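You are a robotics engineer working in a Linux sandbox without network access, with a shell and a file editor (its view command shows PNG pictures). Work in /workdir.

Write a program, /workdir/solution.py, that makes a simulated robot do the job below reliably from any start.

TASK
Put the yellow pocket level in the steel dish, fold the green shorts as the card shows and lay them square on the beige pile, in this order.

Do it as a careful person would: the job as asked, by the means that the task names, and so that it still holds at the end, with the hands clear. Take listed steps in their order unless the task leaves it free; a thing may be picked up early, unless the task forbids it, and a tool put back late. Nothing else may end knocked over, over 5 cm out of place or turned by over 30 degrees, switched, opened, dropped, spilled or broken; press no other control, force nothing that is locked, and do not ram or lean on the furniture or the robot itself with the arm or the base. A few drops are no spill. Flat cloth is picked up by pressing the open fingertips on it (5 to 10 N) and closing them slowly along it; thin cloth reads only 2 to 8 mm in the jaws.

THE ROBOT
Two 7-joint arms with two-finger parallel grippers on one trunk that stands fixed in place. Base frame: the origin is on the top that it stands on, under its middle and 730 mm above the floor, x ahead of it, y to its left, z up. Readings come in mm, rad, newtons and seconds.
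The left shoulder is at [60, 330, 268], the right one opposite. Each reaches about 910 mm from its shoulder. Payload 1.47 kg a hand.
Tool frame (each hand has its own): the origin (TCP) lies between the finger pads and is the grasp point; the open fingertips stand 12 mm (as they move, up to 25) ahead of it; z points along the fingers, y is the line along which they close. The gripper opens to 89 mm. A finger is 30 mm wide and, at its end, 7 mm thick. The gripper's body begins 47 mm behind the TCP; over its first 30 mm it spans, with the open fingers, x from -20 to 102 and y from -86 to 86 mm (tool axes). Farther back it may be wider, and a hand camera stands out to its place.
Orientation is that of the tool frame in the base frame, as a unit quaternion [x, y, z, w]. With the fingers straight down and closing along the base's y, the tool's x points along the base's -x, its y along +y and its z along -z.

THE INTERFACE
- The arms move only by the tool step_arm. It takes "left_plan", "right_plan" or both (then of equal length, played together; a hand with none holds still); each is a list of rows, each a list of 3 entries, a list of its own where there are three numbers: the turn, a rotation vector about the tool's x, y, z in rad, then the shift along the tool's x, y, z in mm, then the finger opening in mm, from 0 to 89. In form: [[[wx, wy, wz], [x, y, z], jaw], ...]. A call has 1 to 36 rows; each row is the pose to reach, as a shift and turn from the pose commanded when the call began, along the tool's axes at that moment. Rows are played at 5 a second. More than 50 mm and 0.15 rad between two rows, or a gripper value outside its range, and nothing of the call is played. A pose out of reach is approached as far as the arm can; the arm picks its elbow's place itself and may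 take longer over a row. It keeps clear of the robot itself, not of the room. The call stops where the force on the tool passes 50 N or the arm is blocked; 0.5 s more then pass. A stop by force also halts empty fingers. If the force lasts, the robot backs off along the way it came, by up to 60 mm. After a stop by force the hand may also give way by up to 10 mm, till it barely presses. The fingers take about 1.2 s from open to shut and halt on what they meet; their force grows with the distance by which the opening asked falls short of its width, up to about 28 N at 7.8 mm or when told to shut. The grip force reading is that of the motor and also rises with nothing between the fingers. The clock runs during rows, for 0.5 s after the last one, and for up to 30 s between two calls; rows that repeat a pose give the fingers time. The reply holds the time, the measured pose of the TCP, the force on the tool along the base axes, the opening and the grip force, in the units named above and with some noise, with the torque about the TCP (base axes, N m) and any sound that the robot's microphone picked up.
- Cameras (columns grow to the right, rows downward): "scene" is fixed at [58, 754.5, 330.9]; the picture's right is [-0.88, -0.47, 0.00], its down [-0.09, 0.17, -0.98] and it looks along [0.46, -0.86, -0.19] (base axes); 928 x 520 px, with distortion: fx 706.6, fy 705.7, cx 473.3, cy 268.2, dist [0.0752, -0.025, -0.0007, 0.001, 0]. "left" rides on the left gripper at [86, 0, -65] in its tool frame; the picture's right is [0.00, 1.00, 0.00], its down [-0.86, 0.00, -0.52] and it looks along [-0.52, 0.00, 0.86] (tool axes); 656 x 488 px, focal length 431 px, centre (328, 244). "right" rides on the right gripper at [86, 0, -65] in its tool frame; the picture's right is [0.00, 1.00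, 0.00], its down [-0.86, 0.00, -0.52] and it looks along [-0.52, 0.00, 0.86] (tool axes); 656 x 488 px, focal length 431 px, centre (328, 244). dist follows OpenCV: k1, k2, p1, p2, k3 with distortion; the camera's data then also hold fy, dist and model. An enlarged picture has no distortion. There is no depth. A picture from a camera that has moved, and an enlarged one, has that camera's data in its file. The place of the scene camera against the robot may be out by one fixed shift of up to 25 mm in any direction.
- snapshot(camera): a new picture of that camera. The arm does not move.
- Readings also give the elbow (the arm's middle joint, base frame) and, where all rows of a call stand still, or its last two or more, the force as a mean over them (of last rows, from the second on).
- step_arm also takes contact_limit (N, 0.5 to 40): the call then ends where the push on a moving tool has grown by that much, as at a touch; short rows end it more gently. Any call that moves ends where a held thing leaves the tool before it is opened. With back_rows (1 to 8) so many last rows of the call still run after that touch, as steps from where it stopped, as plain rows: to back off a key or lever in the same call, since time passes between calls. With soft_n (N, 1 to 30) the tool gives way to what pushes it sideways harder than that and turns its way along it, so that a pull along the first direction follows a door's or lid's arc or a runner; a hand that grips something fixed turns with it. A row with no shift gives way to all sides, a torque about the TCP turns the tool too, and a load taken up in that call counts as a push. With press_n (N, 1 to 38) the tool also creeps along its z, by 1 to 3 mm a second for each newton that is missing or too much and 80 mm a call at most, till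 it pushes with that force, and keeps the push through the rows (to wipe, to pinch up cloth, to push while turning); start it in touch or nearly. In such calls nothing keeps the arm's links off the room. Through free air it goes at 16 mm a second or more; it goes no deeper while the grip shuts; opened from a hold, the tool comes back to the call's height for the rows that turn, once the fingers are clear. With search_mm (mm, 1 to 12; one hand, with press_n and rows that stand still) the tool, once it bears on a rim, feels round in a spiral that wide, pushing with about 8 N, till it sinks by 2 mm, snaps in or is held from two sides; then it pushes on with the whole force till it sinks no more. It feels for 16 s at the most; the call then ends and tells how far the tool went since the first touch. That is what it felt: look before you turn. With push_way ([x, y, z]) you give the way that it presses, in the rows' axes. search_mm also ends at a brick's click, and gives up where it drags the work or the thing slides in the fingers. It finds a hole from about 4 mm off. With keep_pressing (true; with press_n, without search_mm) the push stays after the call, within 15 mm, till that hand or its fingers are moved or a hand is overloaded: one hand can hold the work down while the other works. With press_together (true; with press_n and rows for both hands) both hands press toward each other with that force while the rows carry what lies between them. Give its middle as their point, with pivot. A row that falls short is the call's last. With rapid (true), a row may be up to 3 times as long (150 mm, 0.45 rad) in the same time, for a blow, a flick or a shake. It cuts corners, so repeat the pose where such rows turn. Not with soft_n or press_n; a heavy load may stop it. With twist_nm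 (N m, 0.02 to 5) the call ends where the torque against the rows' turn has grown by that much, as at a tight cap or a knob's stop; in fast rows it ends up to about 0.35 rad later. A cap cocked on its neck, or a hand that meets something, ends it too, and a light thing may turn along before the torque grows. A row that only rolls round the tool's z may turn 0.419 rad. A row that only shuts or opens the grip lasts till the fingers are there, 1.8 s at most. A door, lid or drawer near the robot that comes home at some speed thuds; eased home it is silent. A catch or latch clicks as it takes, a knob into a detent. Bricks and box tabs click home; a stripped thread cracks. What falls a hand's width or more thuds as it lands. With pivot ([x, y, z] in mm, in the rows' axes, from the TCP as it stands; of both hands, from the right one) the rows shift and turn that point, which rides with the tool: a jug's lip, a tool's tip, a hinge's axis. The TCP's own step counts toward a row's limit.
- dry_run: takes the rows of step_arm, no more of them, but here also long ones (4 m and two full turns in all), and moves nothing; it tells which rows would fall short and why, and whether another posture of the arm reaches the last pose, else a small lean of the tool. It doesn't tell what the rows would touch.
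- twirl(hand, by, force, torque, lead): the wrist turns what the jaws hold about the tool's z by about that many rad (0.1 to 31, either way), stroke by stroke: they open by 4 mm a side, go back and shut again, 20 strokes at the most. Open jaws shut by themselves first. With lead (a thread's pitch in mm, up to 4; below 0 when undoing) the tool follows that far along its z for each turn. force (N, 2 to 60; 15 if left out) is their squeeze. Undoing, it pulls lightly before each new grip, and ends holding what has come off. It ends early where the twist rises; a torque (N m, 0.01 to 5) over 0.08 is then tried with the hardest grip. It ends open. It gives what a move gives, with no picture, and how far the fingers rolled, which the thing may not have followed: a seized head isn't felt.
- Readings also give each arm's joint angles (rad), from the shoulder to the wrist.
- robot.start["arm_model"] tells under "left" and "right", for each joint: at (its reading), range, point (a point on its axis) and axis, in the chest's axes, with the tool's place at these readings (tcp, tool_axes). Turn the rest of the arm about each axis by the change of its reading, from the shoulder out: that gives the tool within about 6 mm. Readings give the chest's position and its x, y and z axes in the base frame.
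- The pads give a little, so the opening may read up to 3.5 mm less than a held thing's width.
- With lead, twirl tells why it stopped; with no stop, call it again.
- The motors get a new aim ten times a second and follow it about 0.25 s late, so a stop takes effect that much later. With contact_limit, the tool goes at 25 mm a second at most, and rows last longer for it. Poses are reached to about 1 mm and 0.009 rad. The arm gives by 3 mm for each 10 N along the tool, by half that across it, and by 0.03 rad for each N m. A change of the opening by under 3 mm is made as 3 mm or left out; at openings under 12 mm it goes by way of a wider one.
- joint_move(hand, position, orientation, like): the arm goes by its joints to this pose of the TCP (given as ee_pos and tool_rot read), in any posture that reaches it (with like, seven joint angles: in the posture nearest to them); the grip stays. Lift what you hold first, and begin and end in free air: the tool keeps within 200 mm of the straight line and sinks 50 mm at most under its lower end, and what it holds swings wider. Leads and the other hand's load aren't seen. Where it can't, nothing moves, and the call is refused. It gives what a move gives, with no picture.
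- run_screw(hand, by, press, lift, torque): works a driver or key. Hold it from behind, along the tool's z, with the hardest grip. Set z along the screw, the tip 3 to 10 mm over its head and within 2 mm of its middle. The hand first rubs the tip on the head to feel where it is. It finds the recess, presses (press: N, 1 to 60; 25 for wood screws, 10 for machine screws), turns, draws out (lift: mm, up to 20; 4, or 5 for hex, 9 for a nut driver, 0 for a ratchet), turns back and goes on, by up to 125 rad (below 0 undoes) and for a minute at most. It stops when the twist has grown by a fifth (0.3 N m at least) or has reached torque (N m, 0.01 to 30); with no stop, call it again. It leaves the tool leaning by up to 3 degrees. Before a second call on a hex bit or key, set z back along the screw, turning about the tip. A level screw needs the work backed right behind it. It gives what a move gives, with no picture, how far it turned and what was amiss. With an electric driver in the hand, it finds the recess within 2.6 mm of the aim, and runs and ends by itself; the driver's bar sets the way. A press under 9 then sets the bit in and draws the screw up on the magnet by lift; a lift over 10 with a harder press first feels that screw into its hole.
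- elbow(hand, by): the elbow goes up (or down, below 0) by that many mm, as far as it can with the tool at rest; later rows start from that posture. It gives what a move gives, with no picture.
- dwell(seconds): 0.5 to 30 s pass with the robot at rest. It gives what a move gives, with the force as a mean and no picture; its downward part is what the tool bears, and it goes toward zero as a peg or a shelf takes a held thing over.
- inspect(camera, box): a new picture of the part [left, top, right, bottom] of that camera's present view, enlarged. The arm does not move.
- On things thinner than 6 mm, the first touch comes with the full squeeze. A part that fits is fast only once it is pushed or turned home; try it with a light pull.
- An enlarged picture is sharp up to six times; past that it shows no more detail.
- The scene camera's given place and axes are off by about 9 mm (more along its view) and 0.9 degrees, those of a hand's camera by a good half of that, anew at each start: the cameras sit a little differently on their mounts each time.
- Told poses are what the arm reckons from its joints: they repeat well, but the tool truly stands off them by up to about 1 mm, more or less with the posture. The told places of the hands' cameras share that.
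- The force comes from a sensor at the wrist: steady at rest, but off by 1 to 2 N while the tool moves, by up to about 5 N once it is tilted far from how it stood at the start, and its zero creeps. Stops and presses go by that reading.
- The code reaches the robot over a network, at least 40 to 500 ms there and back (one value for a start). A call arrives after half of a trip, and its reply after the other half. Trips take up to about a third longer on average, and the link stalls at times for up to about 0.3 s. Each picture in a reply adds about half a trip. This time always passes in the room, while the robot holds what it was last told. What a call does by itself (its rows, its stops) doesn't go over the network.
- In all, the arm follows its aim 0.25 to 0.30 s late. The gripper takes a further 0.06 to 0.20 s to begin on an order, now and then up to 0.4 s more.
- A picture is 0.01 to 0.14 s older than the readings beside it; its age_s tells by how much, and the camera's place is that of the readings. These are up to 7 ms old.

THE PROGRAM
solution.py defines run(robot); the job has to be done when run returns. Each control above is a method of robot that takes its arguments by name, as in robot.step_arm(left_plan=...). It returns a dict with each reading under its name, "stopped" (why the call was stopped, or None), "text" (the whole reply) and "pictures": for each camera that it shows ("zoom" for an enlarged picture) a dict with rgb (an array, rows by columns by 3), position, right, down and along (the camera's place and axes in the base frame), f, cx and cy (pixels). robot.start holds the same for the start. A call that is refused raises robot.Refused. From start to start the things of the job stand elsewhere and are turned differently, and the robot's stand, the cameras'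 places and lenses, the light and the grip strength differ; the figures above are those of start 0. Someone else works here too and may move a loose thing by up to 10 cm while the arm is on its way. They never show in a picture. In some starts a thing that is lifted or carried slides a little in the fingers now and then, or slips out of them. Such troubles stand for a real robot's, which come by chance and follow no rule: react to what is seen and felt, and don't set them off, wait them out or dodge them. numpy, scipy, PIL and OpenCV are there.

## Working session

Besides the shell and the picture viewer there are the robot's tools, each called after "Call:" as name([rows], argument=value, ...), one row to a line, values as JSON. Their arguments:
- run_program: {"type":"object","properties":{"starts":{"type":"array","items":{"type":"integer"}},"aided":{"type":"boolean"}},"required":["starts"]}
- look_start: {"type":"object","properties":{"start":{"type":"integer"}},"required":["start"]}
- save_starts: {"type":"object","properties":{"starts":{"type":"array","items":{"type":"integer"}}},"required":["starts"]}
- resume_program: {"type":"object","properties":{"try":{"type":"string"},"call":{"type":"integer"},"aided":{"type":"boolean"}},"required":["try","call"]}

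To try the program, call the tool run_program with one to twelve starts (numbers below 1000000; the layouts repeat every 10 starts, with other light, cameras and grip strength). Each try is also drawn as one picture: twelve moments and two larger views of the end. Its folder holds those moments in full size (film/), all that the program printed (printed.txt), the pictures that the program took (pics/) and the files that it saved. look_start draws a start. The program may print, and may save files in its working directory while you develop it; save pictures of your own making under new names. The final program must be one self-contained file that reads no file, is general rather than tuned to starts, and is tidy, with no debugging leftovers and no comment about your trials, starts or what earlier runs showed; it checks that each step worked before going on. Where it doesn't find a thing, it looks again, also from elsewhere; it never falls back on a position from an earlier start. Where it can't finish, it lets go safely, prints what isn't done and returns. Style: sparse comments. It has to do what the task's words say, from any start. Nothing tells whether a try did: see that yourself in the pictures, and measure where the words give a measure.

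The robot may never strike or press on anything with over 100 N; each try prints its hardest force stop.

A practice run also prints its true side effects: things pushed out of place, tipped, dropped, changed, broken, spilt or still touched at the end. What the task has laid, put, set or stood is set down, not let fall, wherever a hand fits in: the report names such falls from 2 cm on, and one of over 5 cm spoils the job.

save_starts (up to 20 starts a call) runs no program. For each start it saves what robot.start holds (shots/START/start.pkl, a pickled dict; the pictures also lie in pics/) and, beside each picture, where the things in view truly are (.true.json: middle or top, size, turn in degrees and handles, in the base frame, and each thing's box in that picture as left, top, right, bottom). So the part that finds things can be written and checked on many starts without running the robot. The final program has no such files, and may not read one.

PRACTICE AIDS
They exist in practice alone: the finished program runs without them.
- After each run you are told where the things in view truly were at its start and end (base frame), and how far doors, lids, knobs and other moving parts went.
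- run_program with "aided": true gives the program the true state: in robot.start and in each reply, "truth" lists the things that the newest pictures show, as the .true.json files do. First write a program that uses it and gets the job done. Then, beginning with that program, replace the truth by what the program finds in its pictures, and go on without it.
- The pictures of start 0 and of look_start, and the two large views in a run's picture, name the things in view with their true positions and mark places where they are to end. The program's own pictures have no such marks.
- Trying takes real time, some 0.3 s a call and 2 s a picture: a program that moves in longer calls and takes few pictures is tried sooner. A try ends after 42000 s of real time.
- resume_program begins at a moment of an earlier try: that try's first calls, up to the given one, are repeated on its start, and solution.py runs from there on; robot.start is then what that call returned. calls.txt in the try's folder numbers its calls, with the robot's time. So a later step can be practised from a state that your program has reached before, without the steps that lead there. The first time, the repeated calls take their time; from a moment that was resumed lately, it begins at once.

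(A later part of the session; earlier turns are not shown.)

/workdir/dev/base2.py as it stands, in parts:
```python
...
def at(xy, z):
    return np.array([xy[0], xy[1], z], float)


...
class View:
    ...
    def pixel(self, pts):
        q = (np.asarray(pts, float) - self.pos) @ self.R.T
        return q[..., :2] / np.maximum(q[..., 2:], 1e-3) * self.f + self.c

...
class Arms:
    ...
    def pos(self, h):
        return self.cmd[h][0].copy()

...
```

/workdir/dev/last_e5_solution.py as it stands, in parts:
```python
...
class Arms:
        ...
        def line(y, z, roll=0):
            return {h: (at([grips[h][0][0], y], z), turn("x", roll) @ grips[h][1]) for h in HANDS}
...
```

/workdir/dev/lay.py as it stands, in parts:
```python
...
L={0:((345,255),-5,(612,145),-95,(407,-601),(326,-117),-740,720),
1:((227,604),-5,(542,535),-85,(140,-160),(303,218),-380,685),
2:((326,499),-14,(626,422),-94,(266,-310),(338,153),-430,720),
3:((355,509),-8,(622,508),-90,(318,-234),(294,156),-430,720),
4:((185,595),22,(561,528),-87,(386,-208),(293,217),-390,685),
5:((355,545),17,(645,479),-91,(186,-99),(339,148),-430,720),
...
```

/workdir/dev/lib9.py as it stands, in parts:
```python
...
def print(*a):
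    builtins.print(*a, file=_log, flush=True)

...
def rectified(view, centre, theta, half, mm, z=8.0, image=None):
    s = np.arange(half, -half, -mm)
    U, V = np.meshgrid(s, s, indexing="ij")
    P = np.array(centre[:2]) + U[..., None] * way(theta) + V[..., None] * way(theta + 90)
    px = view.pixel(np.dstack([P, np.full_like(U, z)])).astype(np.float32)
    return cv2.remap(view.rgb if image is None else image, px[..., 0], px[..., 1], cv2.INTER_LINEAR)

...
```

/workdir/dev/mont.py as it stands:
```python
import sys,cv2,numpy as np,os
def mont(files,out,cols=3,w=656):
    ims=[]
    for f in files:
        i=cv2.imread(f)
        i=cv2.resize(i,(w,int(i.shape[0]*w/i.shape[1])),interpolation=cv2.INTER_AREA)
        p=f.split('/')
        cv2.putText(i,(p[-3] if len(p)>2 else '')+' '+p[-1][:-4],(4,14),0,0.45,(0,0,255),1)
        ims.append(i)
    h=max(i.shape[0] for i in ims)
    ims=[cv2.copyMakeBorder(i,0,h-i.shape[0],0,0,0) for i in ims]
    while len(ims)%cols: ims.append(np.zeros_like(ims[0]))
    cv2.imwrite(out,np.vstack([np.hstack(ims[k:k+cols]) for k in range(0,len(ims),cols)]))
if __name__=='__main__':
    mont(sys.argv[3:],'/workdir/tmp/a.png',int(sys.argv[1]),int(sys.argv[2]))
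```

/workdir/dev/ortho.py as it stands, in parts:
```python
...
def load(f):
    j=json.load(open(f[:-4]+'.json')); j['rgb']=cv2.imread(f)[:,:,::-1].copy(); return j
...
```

View /workdir/tmp/b1.png

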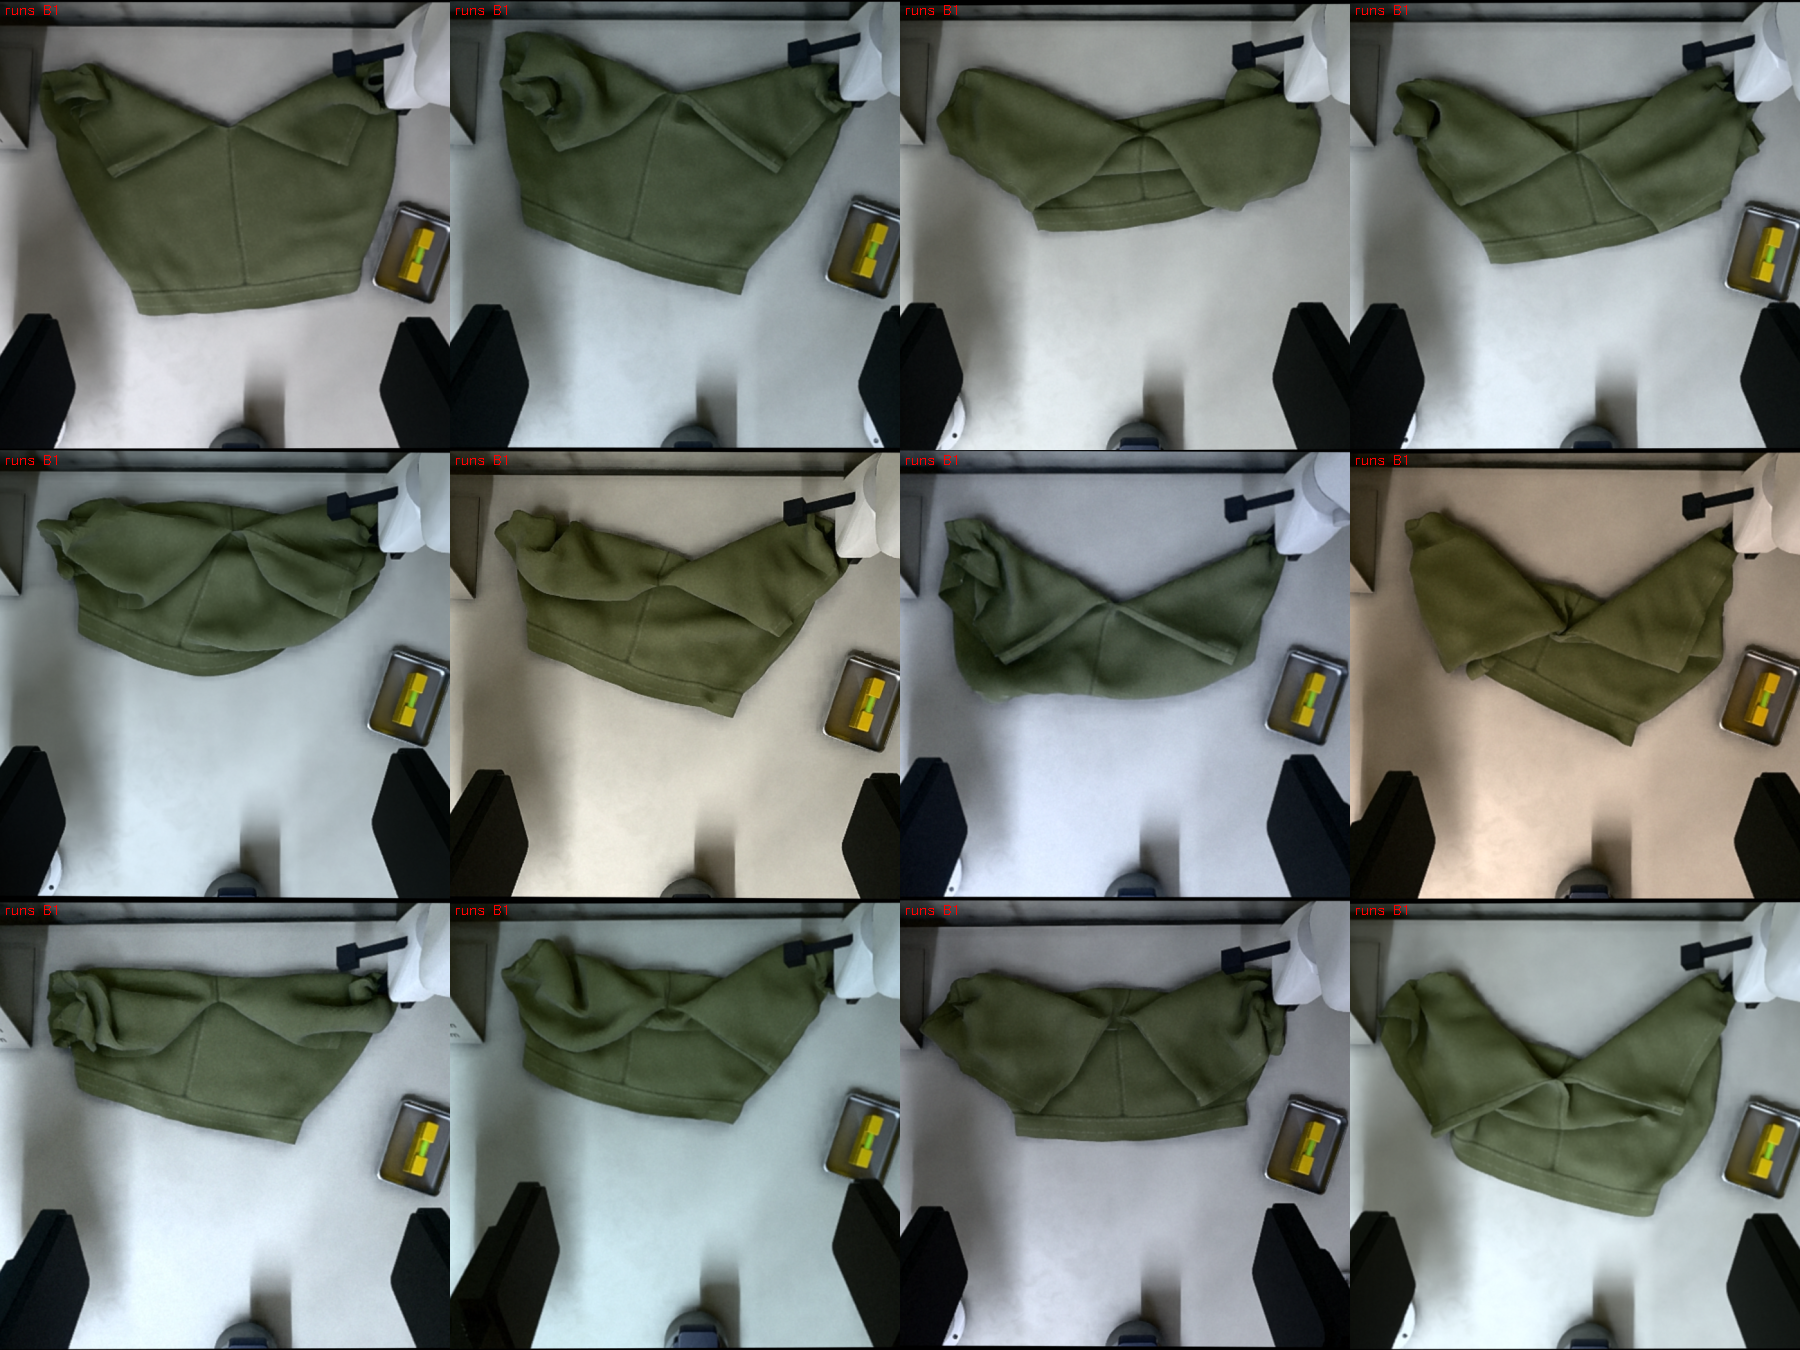

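```bash
cd /workdir; for s in 6 56 86 96; do echo == $s; head -1 runs/019_start$s/log.txt; sed -n '/^spread/,$p' runs/019_start$s/log.txt | grep -v '^span' | cut -c1-200; done; for r in 011 012 013 014 015 016 017; do for d in runs/${r}_*; do echo $d $(cat $d/log.txt $d/printed.txt 2>/dev/null | grep -o 't=[0-9.]* real=[0-9]*' | tail -1); done; done | awk 'NR%2==1'
```

```text
== 6
variant 0 style 0 [(520, 260)] waist [] 20 56 1.5 centre 85 26 56 djaw 76
spread t=128.6 real=3178 | l [574, 194, 30] gap 11.1 F [-1.2, -1.9, 4.8] | r [575, -111, 34] gap 5.7 F [-1.8, 1.2, 6.5]
free t=132.2 real=3335 | l [575, 194, 148] gap 88.8 F [0.4, 0.1, 0.5] | r [573, -112, 150] gap 88.8 F [0.0, 0.2, 0.1]
   T C c [379.0, 35.0, 8.0] own [[163.0, 274.0, 1.0], [181.0, -168.0, 2.0], [594.0, -124.0, 19.0], [573.0, 204.0, 20.0]] neck [624.0, 42.0, 17.0] top 46.0 open 0.83
gap 52.0
gap 53.0
centre grips [598.  32.] [185.   19.5]
low t=145.6 real=3413 | l [185, 20, 25] gap 84.8 F [0.4, -0.4, 0.0] | r [599, 33, 33] gap 55.6 F [0.0, 0.5, 0.2]
pinched t=155.7 real=4074 | l [185, 19, 28] gap 4.4 F [0.9, 0.2, 7.4] | r [600, 35, 27] gap 3.6 F [-1.3, 0.7, 8.6]
hung centre t=158.3 real=4222 | l [159, 35, 346] gap 4.4 F [1.0, -0.1, -1.2] | r [542, -36, 344] gap 3.1 F [-0.6, 0.2, -1.5]
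   T  c [339.0, 0.0, 211.0] own [[117.0, 59.0, 71.0], [117.0, 27.0, 75.0], [549.0, -71.0, 184.0], [541.0, -4.0, 167.0]] neck [592.0, -41.0, 331.0] top 339.0 open 0.15
laid centre t=167.8 real=4518 | l [165, 203, 33] gap 4.0 F [3.3, -2.0, 4.0] | r [574, 93, 29] gap 3.6 F [-2.9, -0.7, 3.1]
free t=171.6 real=4639 | l [163, 206, 151] gap 88.8 F [0.3, -0.3, 0.1] | r [575, 93, 148] gap 88.8 F [0.1, 0.4, 0.3]
   T D c [330.0, 52.0, 8.0] own [[71.0, -21.0, 4.0], [79.0, -27.0, 19.0], [529.0, -37.0, 37.0], [517.0, -31.0, 1.0]] neck [605.0, 95.0, 10.0] top 48.0 open 0.48
D grips [337.  147.9] [282.3 -44.2] theta -15.908826527673519 length 496.4331127098976 width 289.612333322739 255.76728726590704
low t=182.6 real=4690 | l [336, 148, 27] gap 75.6 F [0.3, 0.4, 0.3] | r [282, -44, 28] gap 76.0 F [-0.1, 0.0, 0.0]
pinched t=188.2 real=4938 | l [338, 147, 30] gap 11.1 F [-1.1, -0.7, 9.1] | r [284, -42, 29] gap 10.7 F [0.5, 0.1, 9.3]
hung half t=191.4 real=5054 | l [435, 349, 306] gap 10.5 F [0.2, -0.7, -1.2] | r [443, 152, 303] gap 10.5 F [-0.3, 0.1, -1.1]
   T  c [436.0, 302.0, 168.0] own [[397.0, 324.0, 1.0], [409.0, 118.0, 104.0], [478.0, 232.0, 67.0], [433.0, 393.0, 31.0]] neck [470.0, 391.0, 39.0] top 320.0 open 0.12
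laid half t=196.0 real=5380 | l [212, 456, 63] gap 10.7 F [8.2, -5.4, 24.1] | r [215, 234, 49] gap 10.5 F [0.0, 1.7, 0.4]
free t=199.7 real=5624 | l [211, 456, 63] gap 10.7 F [8.6, -3.0, 20.8] | r [255, 193, 156] gap 88.8 F [0.2, -0.1, 0.3]
   T F c [310.0, 385.0, 19.0] own [[396.0, 398.0, 1.0], [345.0, 204.0, 14.0], [424.0, 312.0, 26.0], [441.0, 459.0, 2.0]] neck [452.0, 469.0, 24.0] top 77.0 open 0.3
on pile t=208.9 real=6085 | l [81, 730, 71] gap 10.5 F [0.9, -1.5, 3.1] | r [280, -380, 400] gap 88.8 F [-0.4, 0.1, 0.5]
free t=211.3 real=6180 | l [82, 728, 190] gap 88.8 F [0.1, -0.2, 0.2] | r [280, -380, 400] gap 88.8 F [-0.4, 0.0, 0.6]
   T G c [154.0, 617.0, 41.0] own [[302.0, 536.0, 10.0], [133.0, 422.0, 16.0], [228.0, 518.0, 34.0], [303.0, 632.0, 20.0]] neck [313.0, 654.0, 49.0] top 68.0 open 0.34
== 56
variant 5 style 1 [(520, 260)] waist swing 20 56 1.5 centre 85 42 44 djaw 56
spread t=126.9 real=3511 | l [572, 197, 30] gap 2.7 F [0.0, -9.7, 0.4] | r [572, -116, 31] gap 7.6 F [-0.6, 9.9, 0.2]
free t=131.2 real=3781 | l [573, 202, 148] gap 88.8 F [0.5, -0.5, -1.2] | r [573, -123, 149] gap 88.8 F [-0.2, 0.0, -0.2]
   T C c [373.0, 46.0, 7.0] own [[155.0, 244.0, 2.0], [247.0, -162.0, 9.0], [604.0, -113.0, 20.0], [574.0, 221.0, 29.0]] neck [602.0, 75.0, 14.0] top 42.0 open 0.85
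gap 55.0
gap 79.0
centre grips [580.   55.5] [181.   29.5]
low t=144.1 real=4030 | l [181, 30, 25] gap 84.8 F [0.2, 0.1, -1.0] | r [580, 55, 34] gap 43.7 F [-0.3, -0.1, -0.3]
   stopped: stopped in row 7 (left hand): the held thing left the tool; the commanded pose is now the measured one
pinched t=147.9 real=4282 | l [183, 24, 29] gap 14.5 F [0.3, -0.7, 1.5] | r [583, 55, 28] gap 3.6 F [-0.5, 0.5, 1.6]
hung centre t=150.3 real=4351 | l [158, 33, 349] gap 0.0 F [0.4, -0.2, -0.5] | r [542, -35, 349] gap 3.1 F [-0.2, 0.2, -1.9]
   T  c [477.0, -14.0, 119.0] own [[384.0, 183.0, 2.0], [322.0, -177.0, 5.0], [606.0, -81.0, 184.0], [633.0, -46.0, 177.0]] neck [597.0, -37.0, 325.0] top 342.0 open 0.4
laid centre t=158.7 real=4613 | l [158, 207, 34] gap 0.0 F [0.5, -0.2, -0.6] | r [582, 92, 33] gap 3.1 F [-0.5, -1.1, 0.4]
free t=161.6 real=4703 | l [157, 208, 153] gap 88.8 F [0.4, -0.3, -0.7] | r [582, 93, 153] gap 88.8 F [-0.1, -0.1, 0.0]
   T D c [474.0, -38.0, 19.0] own [[450.0, 106.0, 2.0], [320.0, -178.0, 5.0], [637.0, -46.0, 7.0], [553.0, -58.0, 14.0]] neck [612.0, 92.0, 1.0] top 76.0 open 0.36
D grips [364.3  62.1] [ 328.6 -165.1] theta -8.937330244629251 length 382.48081284202186 width 341.2101801368683 285.9442806266841
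low t=172.0 real=4751 | l [364, 62, 32] gap 56.5 F [0.2, 0.0, -0.4] | r [330, -163, 33] gap 56.5 F [0.0, -0.1, -0.4]
pinched t=181.0 real=5075 | l [367, 60, 28] gap 2.7 F [2.3, -1.5, 8.1] | r [332, -162, 27] gap 4.4 F [0.8, -0.9, 9.3]
hung half t=185.0 real=5337 | l [436, 362, 305] gap 2.7 F [0.1, -0.7, -1.2] | r [444, 137, 304] gap 4.4 F [0.0, -0.1, -0.9]
   T  c [450.0, 221.0, 91.0] own [[404.0, 428.0, 165.0], [444.0, 115.0, 299.0], [485.0, 43.0, 11.0], [456.0, 111.0, 1.0]] neck [591.0, 128.0, 1.0] top 306.0 open 0.23
laid half t=190.3 real=5628 | l [208, 484, 59] gap 2.7 F [7.3, -0.6, 11.6] | r [214, 234, 51] gap 4.4 F [0.3, -0.2, -0.2]
free t=193.9 real=5782 | l [208, 484, 59] gap 2.7 F [5.9, -0.3, 12.8] | r [255, 194, 158] gap 88.4 F [0.0, 0.0, -0.2]
   T F c [389.0, 311.0, 18.0] own [[332.0, 537.0, 23.0], [181.0, 232.0, 14.0], [485.0, 124.0, 11.0], [453.0, 191.0, 1.0]] neck [581.0, 224.0, 1.0] top 71.0 open 0.4
on pile t=203.1 real=6098 | l [82, 730, 71] gap 2.7 F [1.3, -1.1, -0.7] | r [280, -379, 399] gap 88.4 F [0.0, 0.0, -0.4]
free t=206.2 real=6193 | l [84, 730, 191] gap 88.8 F [0.7, -0.2, -0.7] | r [280, -379, 399] gap 88.4 F [0.0, 0.0, -0.5]
   T G c [253.0, 475.0, 31.0] own [[220.0, 715.0, 35.0], [134.0, 261.0, 15.0], [394.0, 330.0, 11.0], [331.0, 385.0, 3.0]] neck [438.0, 459.0, 1.0] top 84.0 open 0.4
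== 86
variant 8 style 0 [(520, 260)] waist swing 28 60 3.0 centre 85 42 44 djaw 76
spread t=128.9 real=3506 | l [572, 200, 31] gap 4.7 F [0.1, -5.0, 3.9] | r [573, -119, 30] gap 3.9 F [-1.0, 4.5, 2.3]
free t=132.9 real=3735 | l [573, 203, 147] gap 88.9 F [-0.1, 0.1, -0.1] | r [574, -124, 148] gap 88.9 F [0.0, -0.1, 0.3]
   T C c [388.0, 52.0, 7.0] own [[213.0, 250.0, 2.0], [194.0, -226.0, 9.0], [598.0, -135.0, 22.0], [573.0, 214.0, 18.0]] neck [622.0, 58.0, 14.0] top 36.0 open 0.85
gap 92.0
gap 93.0
centre grips [600.  39.] [214.   35.5]
low t=146.0 real=3815 | l [214, 35, 25] gap 84.8 F [0.3, 0.6, 0.0] | r [601, 40, 35] gap 43.7 F [0.2, 0.1, 0.3]
pinched t=154.8 real=4354 | l [216, 32, 27] gap 0.0 F [0.7, -1.4, 9.0] | r [601, 41, 28] gap 6.5 F [-1.1, -0.8, 7.8]
hung centre t=157.3 real=4426 | l [161, 34, 345] gap 0.0 F [0.1, 0.2, -0.1] | r [541, -34, 344] gap 3.1 F [-0.4, 0.0, -1.9]
   T  c [473.0, -12.0, 104.0] own [[397.0, 176.0, 2.0], [288.0, -190.0, 13.0], [627.0, -74.0, 176.0], [615.0, -32.0, 157.0]] neck [595.0, -41.0, 319.0] top 335.0 open 0.45
laid centre t=166.1 real=4703 | l [157, 211, 31] gap 0.0 F [0.0, 0.1, -0.1] | r [582, 93, 31] gap 3.1 F [-1.6, -2.2, 5.6]
free t=169.9 real=4811 | l [157, 209, 152] gap 88.9 F [0.2, 0.0, -0.1] | r [582, 91, 146] gap 88.9 F [-0.3, -0.1, -0.4]
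   T D c [472.0, -33.0, 14.0] own [[457.0, 102.0, 2.0], [287.0, -190.0, 13.0], [648.0, -50.0, 15.0], [586.0, -56.0, 15.0]] neck [606.0, 97.0, 2.0] top 48.0 open 0.4
D grips [433.2 121.2] [ 291.6 -151.8] theta -27.409499078571333 length 376.44966578555056 width 407.99653760415487 363.5233405436886
== 96
variant 9 style 1 [(520, 260)] waist [] 28 60 3.0 centre 70 42 56 djaw 56
spread t=148.7 real=4196 | l [571, 190, 28] gap 3.9 F [-0.6, -4.8, 0.9] | r [574, -110, 32] gap 3.9 F [-1.6, 4.9, 1.5]
free t=152.5 real=4323 | l [574, 194, 146] gap 88.9 F [0.3, 0.4, 0.1] | r [574, -115, 150] gap 88.9 F [-0.4, 0.1, -0.1]
   T C c [377.0, 44.0, 6.0] own [[163.0, 255.0, 2.0], [157.0, -207.0, 3.0], [593.0, -120.0, 20.0], [572.0, 209.0, 45.0]] neck [620.0, 63.0, 2.0] top 45.0 open 0.87
gap 56.0
gap 56.0
centre grips [599.   38.5] [216.  27.]
low t=170.0 real=4427 | l [216, 27, 29] gap 69.7 F [0.1, 0.1, 0.2] | r [599, 40, 32] gap 56.4 F [-0.2, -0.1, -0.1]
   stopped: stopped in row 6 (left hand): the held thing left the tool; the commanded pose is now the measured one
pinched t=173.9 real=4538 | l [218, 22, 27] gap 22.4 F [0.1, 0.0, 2.1] | r [602, 40, 28] gap 16.4 F [-0.7, -0.6, 2.0]
hung centre t=177.4 real=4657 | l [161, 33, 350] gap 0.0 F [0.3, 0.3, -0.1] | r [538, -34, 349] gap 3.1 F [-0.4, 0.1, -1.8]
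   T  c [470.0, -14.0, 109.0] own [[388.0, 189.0, 1.0], [299.0, -198.0, 10.0], [630.0, -59.0, 205.0], [641.0, -34.0, 164.0]] neck [588.0, -42.0, 322.0] top 341.0 open 0.45
laid centre t=189.3 real=4999 | l [157, 207, 34] gap 0.0 F [0.1, 0.2, -0.1] | r [582, 93, 33] gap 3.1 F [-0.5, -1.0, 1.2]
free t=192.4 real=5087 | l [157, 208, 154] gap 88.4 F [0.2, 0.0, 0.1] | r [582, 92, 152] gap 88.9 F [-0.5, -0.1, -0.5]
   T D c [469.0, -40.0, 14.0] own [[441.0, 107.0, 2.0], [295.0, -200.0, 9.0], [658.0, -17.0, 17.0], [606.0, -78.0, 3.0]] neck [602.0, 93.0, 4.0] top 48.0 open 0.42
D grips [415.7 108.6] [ 336.4 -182.1] theta -15.25769476980966 length 396.1495928426848 width 375.7126566700629 357.3595947447824
runs/011_start36 t=35.1 real=125
runs/011_start56 t=34.5 real=129
runs/012_start46 t=93.4 real=344
runs/013_start106 t=93.7 real=2856
runs/013_start16 t=133.9 real=3413
runs/013_start36 t=130.3 real=3558
runs/013_start56 t=138.9 real=3993
runs/013_start66 t=91.8 real=2897
runs/013_start86 t=90.9 real=2787
runs/014_start26 t=84.3 real=379
runs/015_start106 t=160.4 real=3645
runs/015_start16 t=107.9 real=2947
runs/015_start36 t=112.7 real=3240
runs/015_start56 t=150.8 real=3933
runs/015_start66 t=119.7 real=3528
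runs/015_start86 t=159.6 real=4327
runs/016_start16 t=102.3 real=358
runs/016_start6 t=109.4 real=395
runs/017_start116 t=94.0 real=2593
runs/017_start26 t=114.1 real=2627
runs/017_start46 t=81.1 real=1900
runs/017_start6 t=155.3 real=3478
runs/017_start76 t=68.9 real=1398
runs/017_start96 t=100.0 real=2630
```

```bash
cd /workdir; ls runs/019_start16 runs/019_start16/pics | head -80; cat runs/019_start16/printed.txt | tail -30; python3 - <<'E'
import json,glob
f=sorted(glob.glob('/workdir/shots/6/pics/*.true.json'))
print(f)
for t in json.load(open(f[0])) if f else []: print(t)
E
```

```text
runs/019_start16:
A.png
B0.png
B1.png
C.png
D.png
F.png
G.png
T0.png
calls.txt
film
film.png
log.txt
pics
printed.txt
solution.py

runs/019_start16/pics:
000_left.json
000_left.png
000_right.json
000_right.png
000_scene.json
000_scene.png
004_right.json
004_right.png
011_right.json
011_right.png
013_right.json
013_right.png
021_right.json
021_right.png
025_left.json
025_left.png
029_right.json
029_right.png
040_left.json
040_left.png
042_left.json
042_left.png
051_scene.json
051_scene.png
056_right.json
056_right.png
059_right.json
059_right.png
068_scene.json
068_scene.png
073_left.json
073_left.png
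078_left.json
078_left.png
081_right.json
081_right.png
088_scene.json
088_scene.png
089_right.json
089_right.png
097_left.json
097_left.png
099_left.json
099_left.png
101_right.json
101_right.png
111_scene.json
111_scene.png
112_right.json
112_right.png
113_left.json
113_left.png
120_left.json
120_left.png
128_scene.json
128_scene.png
129_right.json
129_right.png
135_right.json
135_right.png
141_left.json
141_left.png
['/workdir/shots/6/pics/000_left.true.json', '/workdir/shots/6/pics/000_right.true.json', '/workdir/shots/6/pics/000_scene.true.json']
time_s
things
```

```bash
cd /workdir; for s in 6 16 86; do ls runs/019_start$s/pics/*scene.png | tr '\n' ' '; echo; done; python3 dev/mont.py 4 480 $(for s in 6 16 56 86; do ls runs/019_start$s/pics/*scene.png | sed -n '3,6p'; done); python3 - <<'E'
import json,glob
f=sorted(glob.glob('/workdir/shots/6/pics/*scene.true.json'))
for t in json.load(open(f[0]))['things']: print(t)
E
```

```text
runs/019_start6/pics/000_scene.png runs/019_start6/pics/042_scene.png runs/019_start6/pics/059_scene.png runs/019_start6/pics/078_scene.png runs/019_start6/pics/100_scene.png runs/019_start6/pics/118_scene.png 
runs/019_start16/pics/000_scene.png runs/019_start16/pics/051_scene.png runs/019_start16/pics/068_scene.png runs/019_start16/pics/088_scene.png runs/019_start16/pics/111_scene.png runs/019_start16/pics/128_scene.png 
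runs/019_start86/pics/000_scene.png runs/019_start86/pics/041_scene.png runs/019_start86/pics/058_scene.png runs/019_start86/pics/078_scene.png runs/019_start86/pics/098_scene.png 
{'name': 'yellow pocket level', 'centre': [276.0, -66.0, 16.0], 'size': [80.0, 18.0, 31.0], 'yaw': -144.0, 'tilt': 0, 'foot_top_z': [0.0, 31.0], 'box': [667, 281, 718, 301]}
{'name': 'steel dish', 'top': [323.0, -267.0, 4.0], 'size': [94.0, 124.0], 'yaw': -109.0}
{'name': 'green work shorts', 'centre': [302.0, 158.0, 27.0], 'corners': [[458.0, 103.0, 4.0], [392.0, 280.0, 2.0], [174.0, 221.0, 65.0], [275.0, 16.0, 11.0]], 'top_z': 97.0, 'own_corners': [[271.0, 183.0, 1.0], [240.0, 81.0, 1.0], [432.0, 109.0, 2.0], [342.0, 224.0, 1.0]], 'lies_open': 0.24, 'neck': [396.0, 256.0, 1.0], 'box': [520, 286, 708, 381]}
{'name': 'steel dish', 'centre': [323.0, -267.0, 10.0], 'size': [100.0, 130.0, 20.0], 'yaw': -109.0, 'tilt': 0, 'foot_top_z': [0.0, 20.0], 'box': [662, 240, 739, 275]}
```

View /workdir/tmp/a.png

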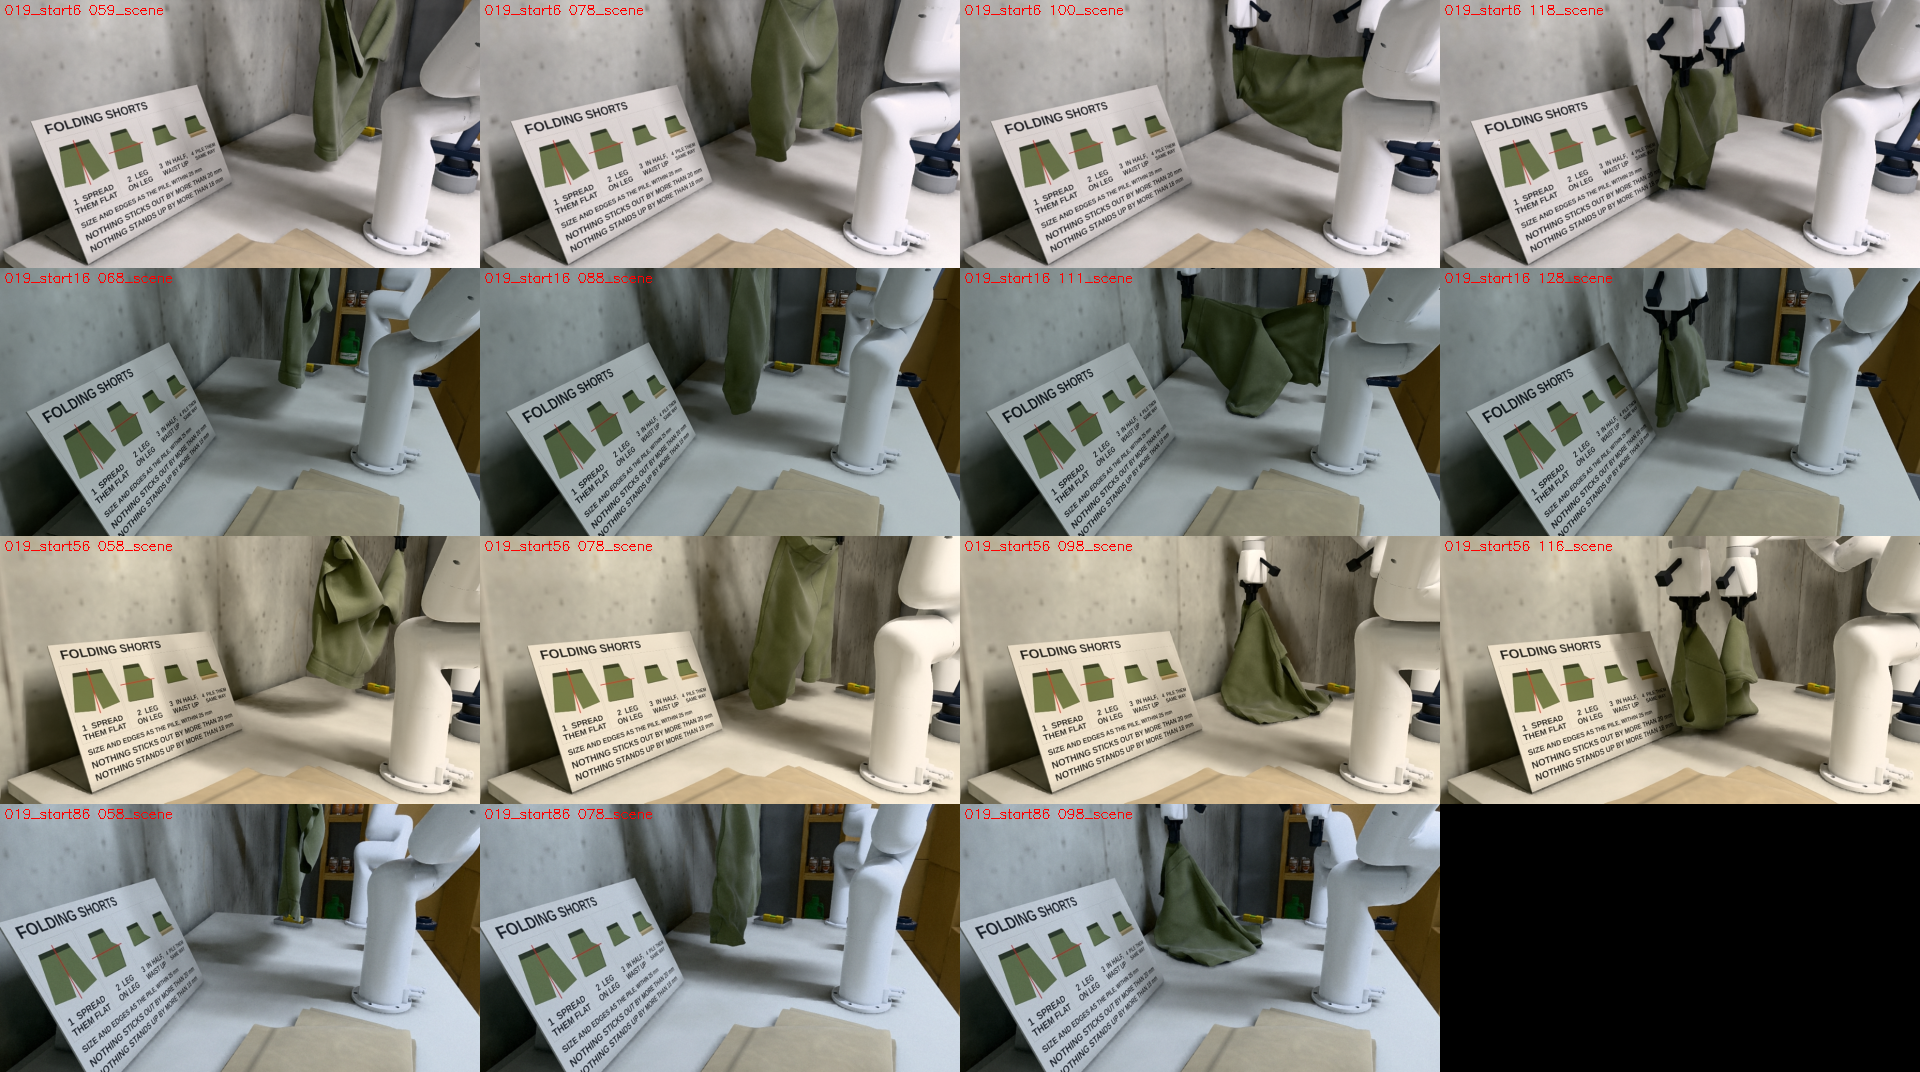

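```bash
cd /workdir; python3 dev/mont.py 4 400 runs/019_start26/B[1-4].png runs/019_start66/B[1-4].png runs/019_start46/B[1-3].png runs/019_start6/G.png; cp tmp/a.png tmp/b2.png; for s in 26 66 46; do echo == $s; grep -E 'waist|tip|stopped|!!' runs/019_start$s/log.txt | cut -c1-150 | tail -n +4| head -14; done; ls runs/010_start28 runs/010_start28/pics; cat dev/lay.py
```

```text
== 26
   stopped: stopped in row 7 (right hand): the force on the tool passed its limit at 74 N (the readings are from after the stop); the commanded pose i
   tip right [460.9 106. ] -> [461.6 105.1] angle 117.12947660584494
   tip left [251.8  70.1] -> [262.   74.5] angle 137.10181405604135
   waist? [587.1 187.4] [ 627.3 -151.9] off 359 steep -0.27 bends 60 45
   waist? [585.5 256.1] [311.6  43.7] off 91 steep 0.31 bends 83 50
   waist? [520.7 298.7] [311.6  43.7] off 103 steep 0.09 bends 65 50
   waist? [440.2 245.7] [252.6 -31.9] off 114 steep 0.34 bends 41 133
   tip right [ 298.9 -226.3] -> [ 292.5 -226.8] angle 104.02760449480122
   waist? [355.  154.7] [ 384.7 -153.1] off 12 steep 0.31 bends 62 50
   tip left [355.  154.7] -> [351.  153.7] angle 128.34600712649973
   waist? [594.7 242.5] [386.3 -27.2] off 155 steep 0.62 bends 92 53
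   waist? [537.5 286.6] [386.3 -27.2] off 101 steep 0.64 bends 63 53
   waist? [436.8 290.6] [386.3 -27.2] off 39 steep 0.39 bends 83 53
   waist? [417.5 267.1] [386.3 -27.2] off 48 steep 0.34 bends 79 53
== 66
   waist? [548.1 281.7] [317.3  56.6] off 112 steep 0.32 bends 78 71
   waist? [548.1 281.7] [279.1  37.5] off 121 steep 0.82 bends 78 64
   waist? [485.6 244.6] [279.1  37.5] off 127 steep 0.45 bends 59 64
   tip right [ 236.4 -122.7] -> [ 232.6 -120.8] angle 83.07397186063307
   tip left [320.6 225.5] -> [300.5 211.4] angle 139.95989959324874
   waist? [588.3 256.1] [359.3  20. ] off 173 steep 0.44 bends 117 70
   waist? [563.8 258.9] [359.3  20. ] off 162 steep 0.87 bends 97 70
   waist? [545.5 274.1] [359.3  20. ] off 149 steep 0.91 bends 38 70
   waist? [344.5 252.5] [399.6 -97.1] off 48 steep 0.51 bends 56 77
   waist? [359.3  20. ] [ 586.6 -255.9] off 59 steep 0.35 bends 70 94
   waist? [359.3  20. ] [ 576.6 -193.3] off 69 steep 0.45 bends 70 41
   waist? [607.  219.2] [359.3  20. ] off 191 steep 0.26 bends 74 70
   tip right [399.6 -97.1] -> [395.8 -98. ] angle 112.04139160456333
   waist? [324.  109.2] [ 487.  -192.2] off 62 steep 0.95 bends 49 60
== 46
   waist? [628.5 197.1] [665.9 -86.3] off 354 steep -0.10 bends 55 52
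   waist? [624.4 248. ] [665.9 -86.3] off 354 steep -0.09 bends 119 52
   waist? [600.9 282.2] [366.1  62.4] off 132 steep 0.44 bends 100 79
   waist? [600.9 282.2] [665.9 -86.3] off 352 steep -0.04 bends 100 52
   waist? [556.4 293.6] [366.1  62.4] off 141 steep 0.31 bends 49 79
   waist? [483.1 216.4] [314.5 -58.3] off 130 steep 0.04 bends 77 57
   waist? [483.1 216.4] [310.3 -96.5] off 123 steep 0.08 bends 77 76
   waist? [483.1 216.4] [665.9 -86.3] off 310 steep 0.32 bends 77 52
   waist? [366.1  62.4] [ 572.8 -248.7] off 135 steep 0.66 bends 79 48
   tip right [310.3 -96.5] -> [308.9 -90.9] angle 141.27011246933418
   tip left [428.1 248.5] -> [426.  239.2] angle 116.0049815686063
   waist? [636.4 245.2] [401.3  57.6] off 111 steep 0.82 bends 64 38
   waist? [617.  277.1] [401.3  57.6] off 96 steep 0.67 bends 116 38
   waist? [596.  272.8] [401.3  57.6] off 90 steep 0.93 bends 61 38
runs/010_start28:
calls.txt
film
film.png
log.txt
pics
printed.txt
solution.py
truth.json

runs/010_start28/pics:
000_left.json
000_left.png
000_right.json
000_right.png
000_scene.json
000_scene.png
003_right.json
003_right.png
006_left.json
006_left.png
008_left.json
008_left.png
011_left.json
011_left.png
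014_left.json
014_left.png
import json, numpy as np, cv2
# pile centre, psi; card centre, yaw; dish centre, yaw; heap; right edge; far edge
L={0:((345,255),-5,(612,145),-95,(407,-601),(326,-117),-740,720),
1:((227,604),-5,(542,535),-85,(140,-160),(303,218),-380,685),
2:((326,499),-14,(626,422),-94,(266,-310),(338,153),-430,720),
3:((355,509),-8,(622,508),-90,(318,-234),(294,156),-430,720),
4:((185,595),22,(561,528),-87,(386,-208),(293,217),-390,685),
5:((355,545),17,(645,479),-91,(186,-99),(339,148),-430,720),
6:((182,597),-8,(570,542),-92,(323,-267),(302,158),-380,685),
7:((310,507),-4,(630,470),-92,(330,-230),(361,179),-430,720),
8:((369,318),0,(620,200),-90,(400,-306),(338,-16),-580,720),
9:((306,510),9,(616,419),-86,(313,-265),(316,119),-430,720)}
def dish_yaw(k):
    for t in json.load(open(f'/workdir/runs/010_start{20+k}/truth.json')):
        for e in t:
            if 'dish' in e['name']: return e['yaw']
def way(d): return np.array([np.cos(np.radians(d)),np.sin(np.radians(d))])
def box(P,c,yaw,sx,sy):
    q=np.abs(np.stack([(P-c)@way(yaw),(P-c)@way(yaw+90)],-1))-np.array([sx,sy])/2
    return np.linalg.norm(np.maximum(q,0),axis=-1)+np.minimum(q.max(-1),0)
def fields(k):
    p,psi,c,cy,d,h,re,fe=L[k]
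    hard=lambda P: np.minimum.reduce([box(P,c,cy,420,161),box(P,d,dish_yaw(k),100,130),np.linalg.norm(P-[60,330],axis=-1)-63,np.linalg.norm(P-[60,-330],axis=-1)-63,np.linalg.norm(P,axis=-1)-55,fe-P[...,0],P[...,1]-re,P[...,0]+60])
    soft=lambda P: box(P,p,psi,270,305)
    return hard,soft
if __name__=='__main__':
    half=np.array([[0,175],[-445,295],[-475,45],[-250,0]])
    poly=np.vstack([half,half[::-1]*[1,-1]]).astype('f4')
    g=np.mgrid[-480:1:15,-300:301:15].reshape(2,-1).T
    pts=np.array([q for q in g if cv2.pointPolygonTest(poly,(float(q[0]),float(q[1])),False)>=0]+list(poly),float)
    C=np.mgrid[200:520:15,-300:300:15].reshape(2,-1).T.astype(float)
    ths=list(range(-180,180,20))
    print('   ',*['%9d'%t for t in ths])
    for k in L:
        hard,soft=fields(k); row=[]
        X=np.mgrid[-300:1000:5,-900:900:5].transpose(1,2,0).astype(float); Hm,Sm=hard(X),soft(X)
        for th in ths:
            Q=(pts[:,:1]+250)*way(th)+pts[:,1:]*way(th+90)
            P=C[:,None]+Q[None]; i=((P-[-300,-900])/5).round().astype(int)
            h=Hm[i[...,0],i[...,1]].min(1); s=Sm[i[...,0],i[...,1]].min(1)
            j=np.argmax(np.minimum(h,10)*3+np.minimum(s,10)+0.1*np.minimum(h,s))
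            row.append('%4d/%4d'%(h[j],s[j]))
        print('L%d '%k,*row)
```

View /workdir/tmp/b2.png

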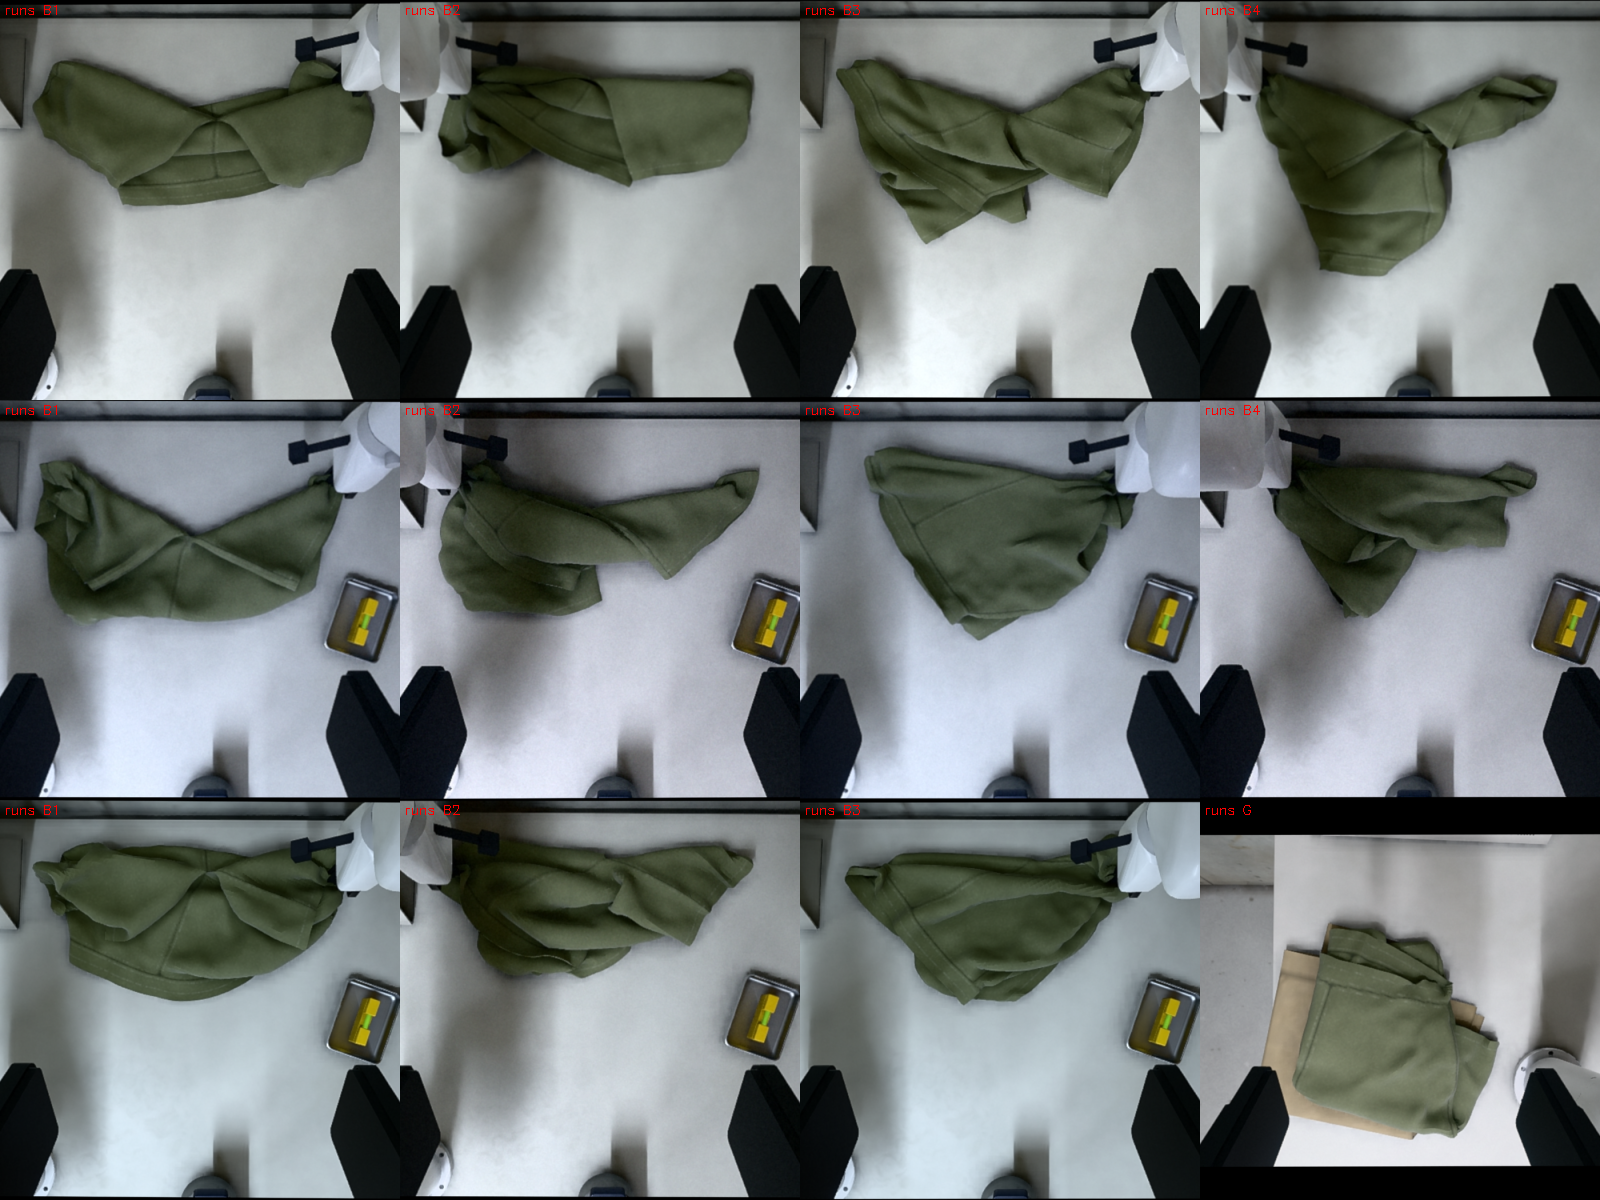

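```bash
cd /workdir; head -12 runs/019_start26/log.txt | cut -c1-250; grep -h -c "left the tool" runs/019_start*/log.txt | tr '\n' ' '; grep -H "stopped" runs/019_start*/log.txt | cut -c1-140; cat > tmp/p.py <<'E'
import sys,json,cv2,numpy as np
exec(open('/workdir/dev/base2.py').read()); exec(open('/workdir/dev/vis0.py').read())
exec(open('/workdir/dev/lib9.py').read().split('GHOST = False')[1])
def load(f):
    j=json.load(open(f[:-4]+'.json')); j['rgb']=cv2.imread(f)[:,:,::-1].copy(); return View(j)
E
cat > tmp/q.py <<'E'
exec(open('/workdir/tmp/p.py').read())
exec(open('/workdir/dev/lay.py').read().split('def dish_yaw')[0])
import glob
ims=[]
for k in (8,4,3,6):
    p,psi=L[k][:2]
    fs=glob.glob(f'/workdir/runs/010_start{20+k}/pics/*left.png')
    v=min((load(f) for f in fs),key=lambda v: np.linalg.norm(v.pixel(at(p,32))-v.c)+0.5*v.pos[2])
    print(k,v.pos)
    im=rectified(v,p,psi,200,0.8,32)[:,:,::-1].copy()
    for g in range(-150,151,50):
        u=int((200-g)/0.8); cv2.line(im,(u,0),(u,8),(0,0,255)); cv2.line(im,(0,u),(8,u),(0,0,255))
    ims.append(im)
cv2.imwrite('/workdir/tmp/a.png',np.hstack(ims))
for t in json.load(open('/workdir/runs/010_start28/truth.json'))[-1]: print(t)
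E
python3 tmp/q.py
```

```text
variant 2 style 0 [(330, 385)] waist swing 20 56 1.5 centre 85 42 44 djaw 76
level t=11.2 real=28 | l [301, 400, 400] gap 88.8 F [0.4, 0.0, -0.3] | r [276, -66, 28] gap 17.9 F [0.1, 0.0, 0.2]
   stopped: stopped in row 10 (right hand): the held thing left the tool; the commanded pose is now the measured one
level placed t=16.7 real=48 | l [301, 400, 400] gap 88.8 F [-0.1, 0.0, -0.1] | r [323, -266, 200] gap 59.6 F [0.3, -0.1, 0.5]
   stopped: stopped in row 5 (right hand): the force on the tool passed its limit at 50 N (the readings are from after the stop); the commanded pose is now the measured one
level t=21.8 real=69 | l [301, 400, 400] gap 88.8 F [0.5, 0.1, -0.4] | r [305, -185, 45] gap 17.9 F [-0.4, 1.1, 9.4]
   stopped: stopped in row 7 (right hand): the force on the tool passed its limit at 74 N (the readings are from after the stop); the commanded pose is now the measured one
level placed t=27.0 real=91 | l [301, 400, 400] gap 88.8 F [0.5, 0.2, -0.1] | r [323, -267, 200] gap 60.5 F [0.3, 0.1, 0.2]
level t=36.0 real=130 | l [301, 400, 400] gap 88.8 F [0.5, 0.1, -0.2] | r [319, -266, 29] gap 20.7 F [0.2, 0.0, 2.7]
level placed t=40.9 real=153 | l [301, 400, 400] gap 88.8 F [0.2, 0.3, -0.4] | r [330, -334, 199] gap 60.5 F [0.4, -0.1, 0.3]
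level t=46.0 real=173 | l [301, 400, 400] gap 88.8 F [0.1, 0.3, -0.4] | r [332, -331, 29] gap 17.9 F [0.0, -0.3, 0.0]
level placed t=51.5 real=195 | l [301, 400, 400] gap 88.8 F [0.4, 0.0, 0.1] | r [333, -470, 200] gap 59.9 F [0.4, -0.5, 0.3]
0 0 1 1 0 0 1 0 0 0 0 1 runs/019_start16/log.txt:   stopped: stopped in row 6 (right hand): the held thing left the tool; the commanded pose is now the measured one
runs/019_start26/log.txt:   stopped: stopped in row 10 (right hand): the held thing left the tool; the commanded pose is now the measured on
runs/019_start26/log.txt:   stopped: stopped in row 5 (right hand): the force on the tool passed its limit at 50 N (the readings are from af
runs/019_start26/log.txt:   stopped: stopped in row 7 (right hand): the force on the tool passed its limit at 74 N (the readings are from af
runs/019_start46/log.txt:   stopped: stopped in row 13 (right hand): the force on the tool passed its limit at 53 N (the readings are from a
runs/019_start56/log.txt:   stopped: stopped in row 7 (left hand): the held thing left the tool; the commanded pose is now the measured one
runs/019_start76/log.txt:   stopped: stopped in row 7 (left hand): the arm was blocked; the commanded pose is now the measured one
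runs/019_start76/log.txt:   stopped: stopped in row 1 (left hand): the arm was blocked (hand on the other arm); the commanded pose is now th
runs/019_start76/log.txt:   stopped: stopped in row 1 (left hand): the arm was blocked (arm near the other arm); the commanded pose is now t
runs/019_start96/log.txt:   stopped: stopped in row 6 (left hand): the held thing left the tool; the commanded pose is now the measured one
8 [250.9 330.4 559.9]
4 [270.  561.  559.5]
3 [269.8 560.  559.5]
6 [269.6 560.4 559.7]
{'name': 'yellow pocket level', 'centre': [147.0, -170.0, 16.0], 'size': [80.0, 18.0, 31.0], 'yaw': -135.0, 'tilt': 0, 'foot_top_z': [0.0, 31.0]}
{'name': 'steel dish', 'top': [400.0, -306.0, 4.0], 'size': [94.0, 124.0], 'yaw': -91.0}
{'name': 'green work shorts', 'centre': [338.0, -16.0, 27.0], 'corners': [[497.0, -61.0, 4.0], [421.0, 112.0, 2.0], [207.0, 40.0, 65.0], [319.0, -159.0, 11.0]], 'top_z': 97.0, 'own_corners': [[306.0, 8.0, 1.0], [281.0, -96.0, 1.0], [470.0, -57.0, 2.0], [374.0, 53.0, 1.0]], 'lies_open': 0.24, 'neck': [426.0, 88.0, 1.0]}
{'name': 'folded beige shorts', 'centre': [369.0, 318.0, 24.0], 'size': [317.0, 278.0, 16.0], 'yaw': -90.0, 'tilt': 0, 'foot_top_z': [16.0, 32.0]}
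```

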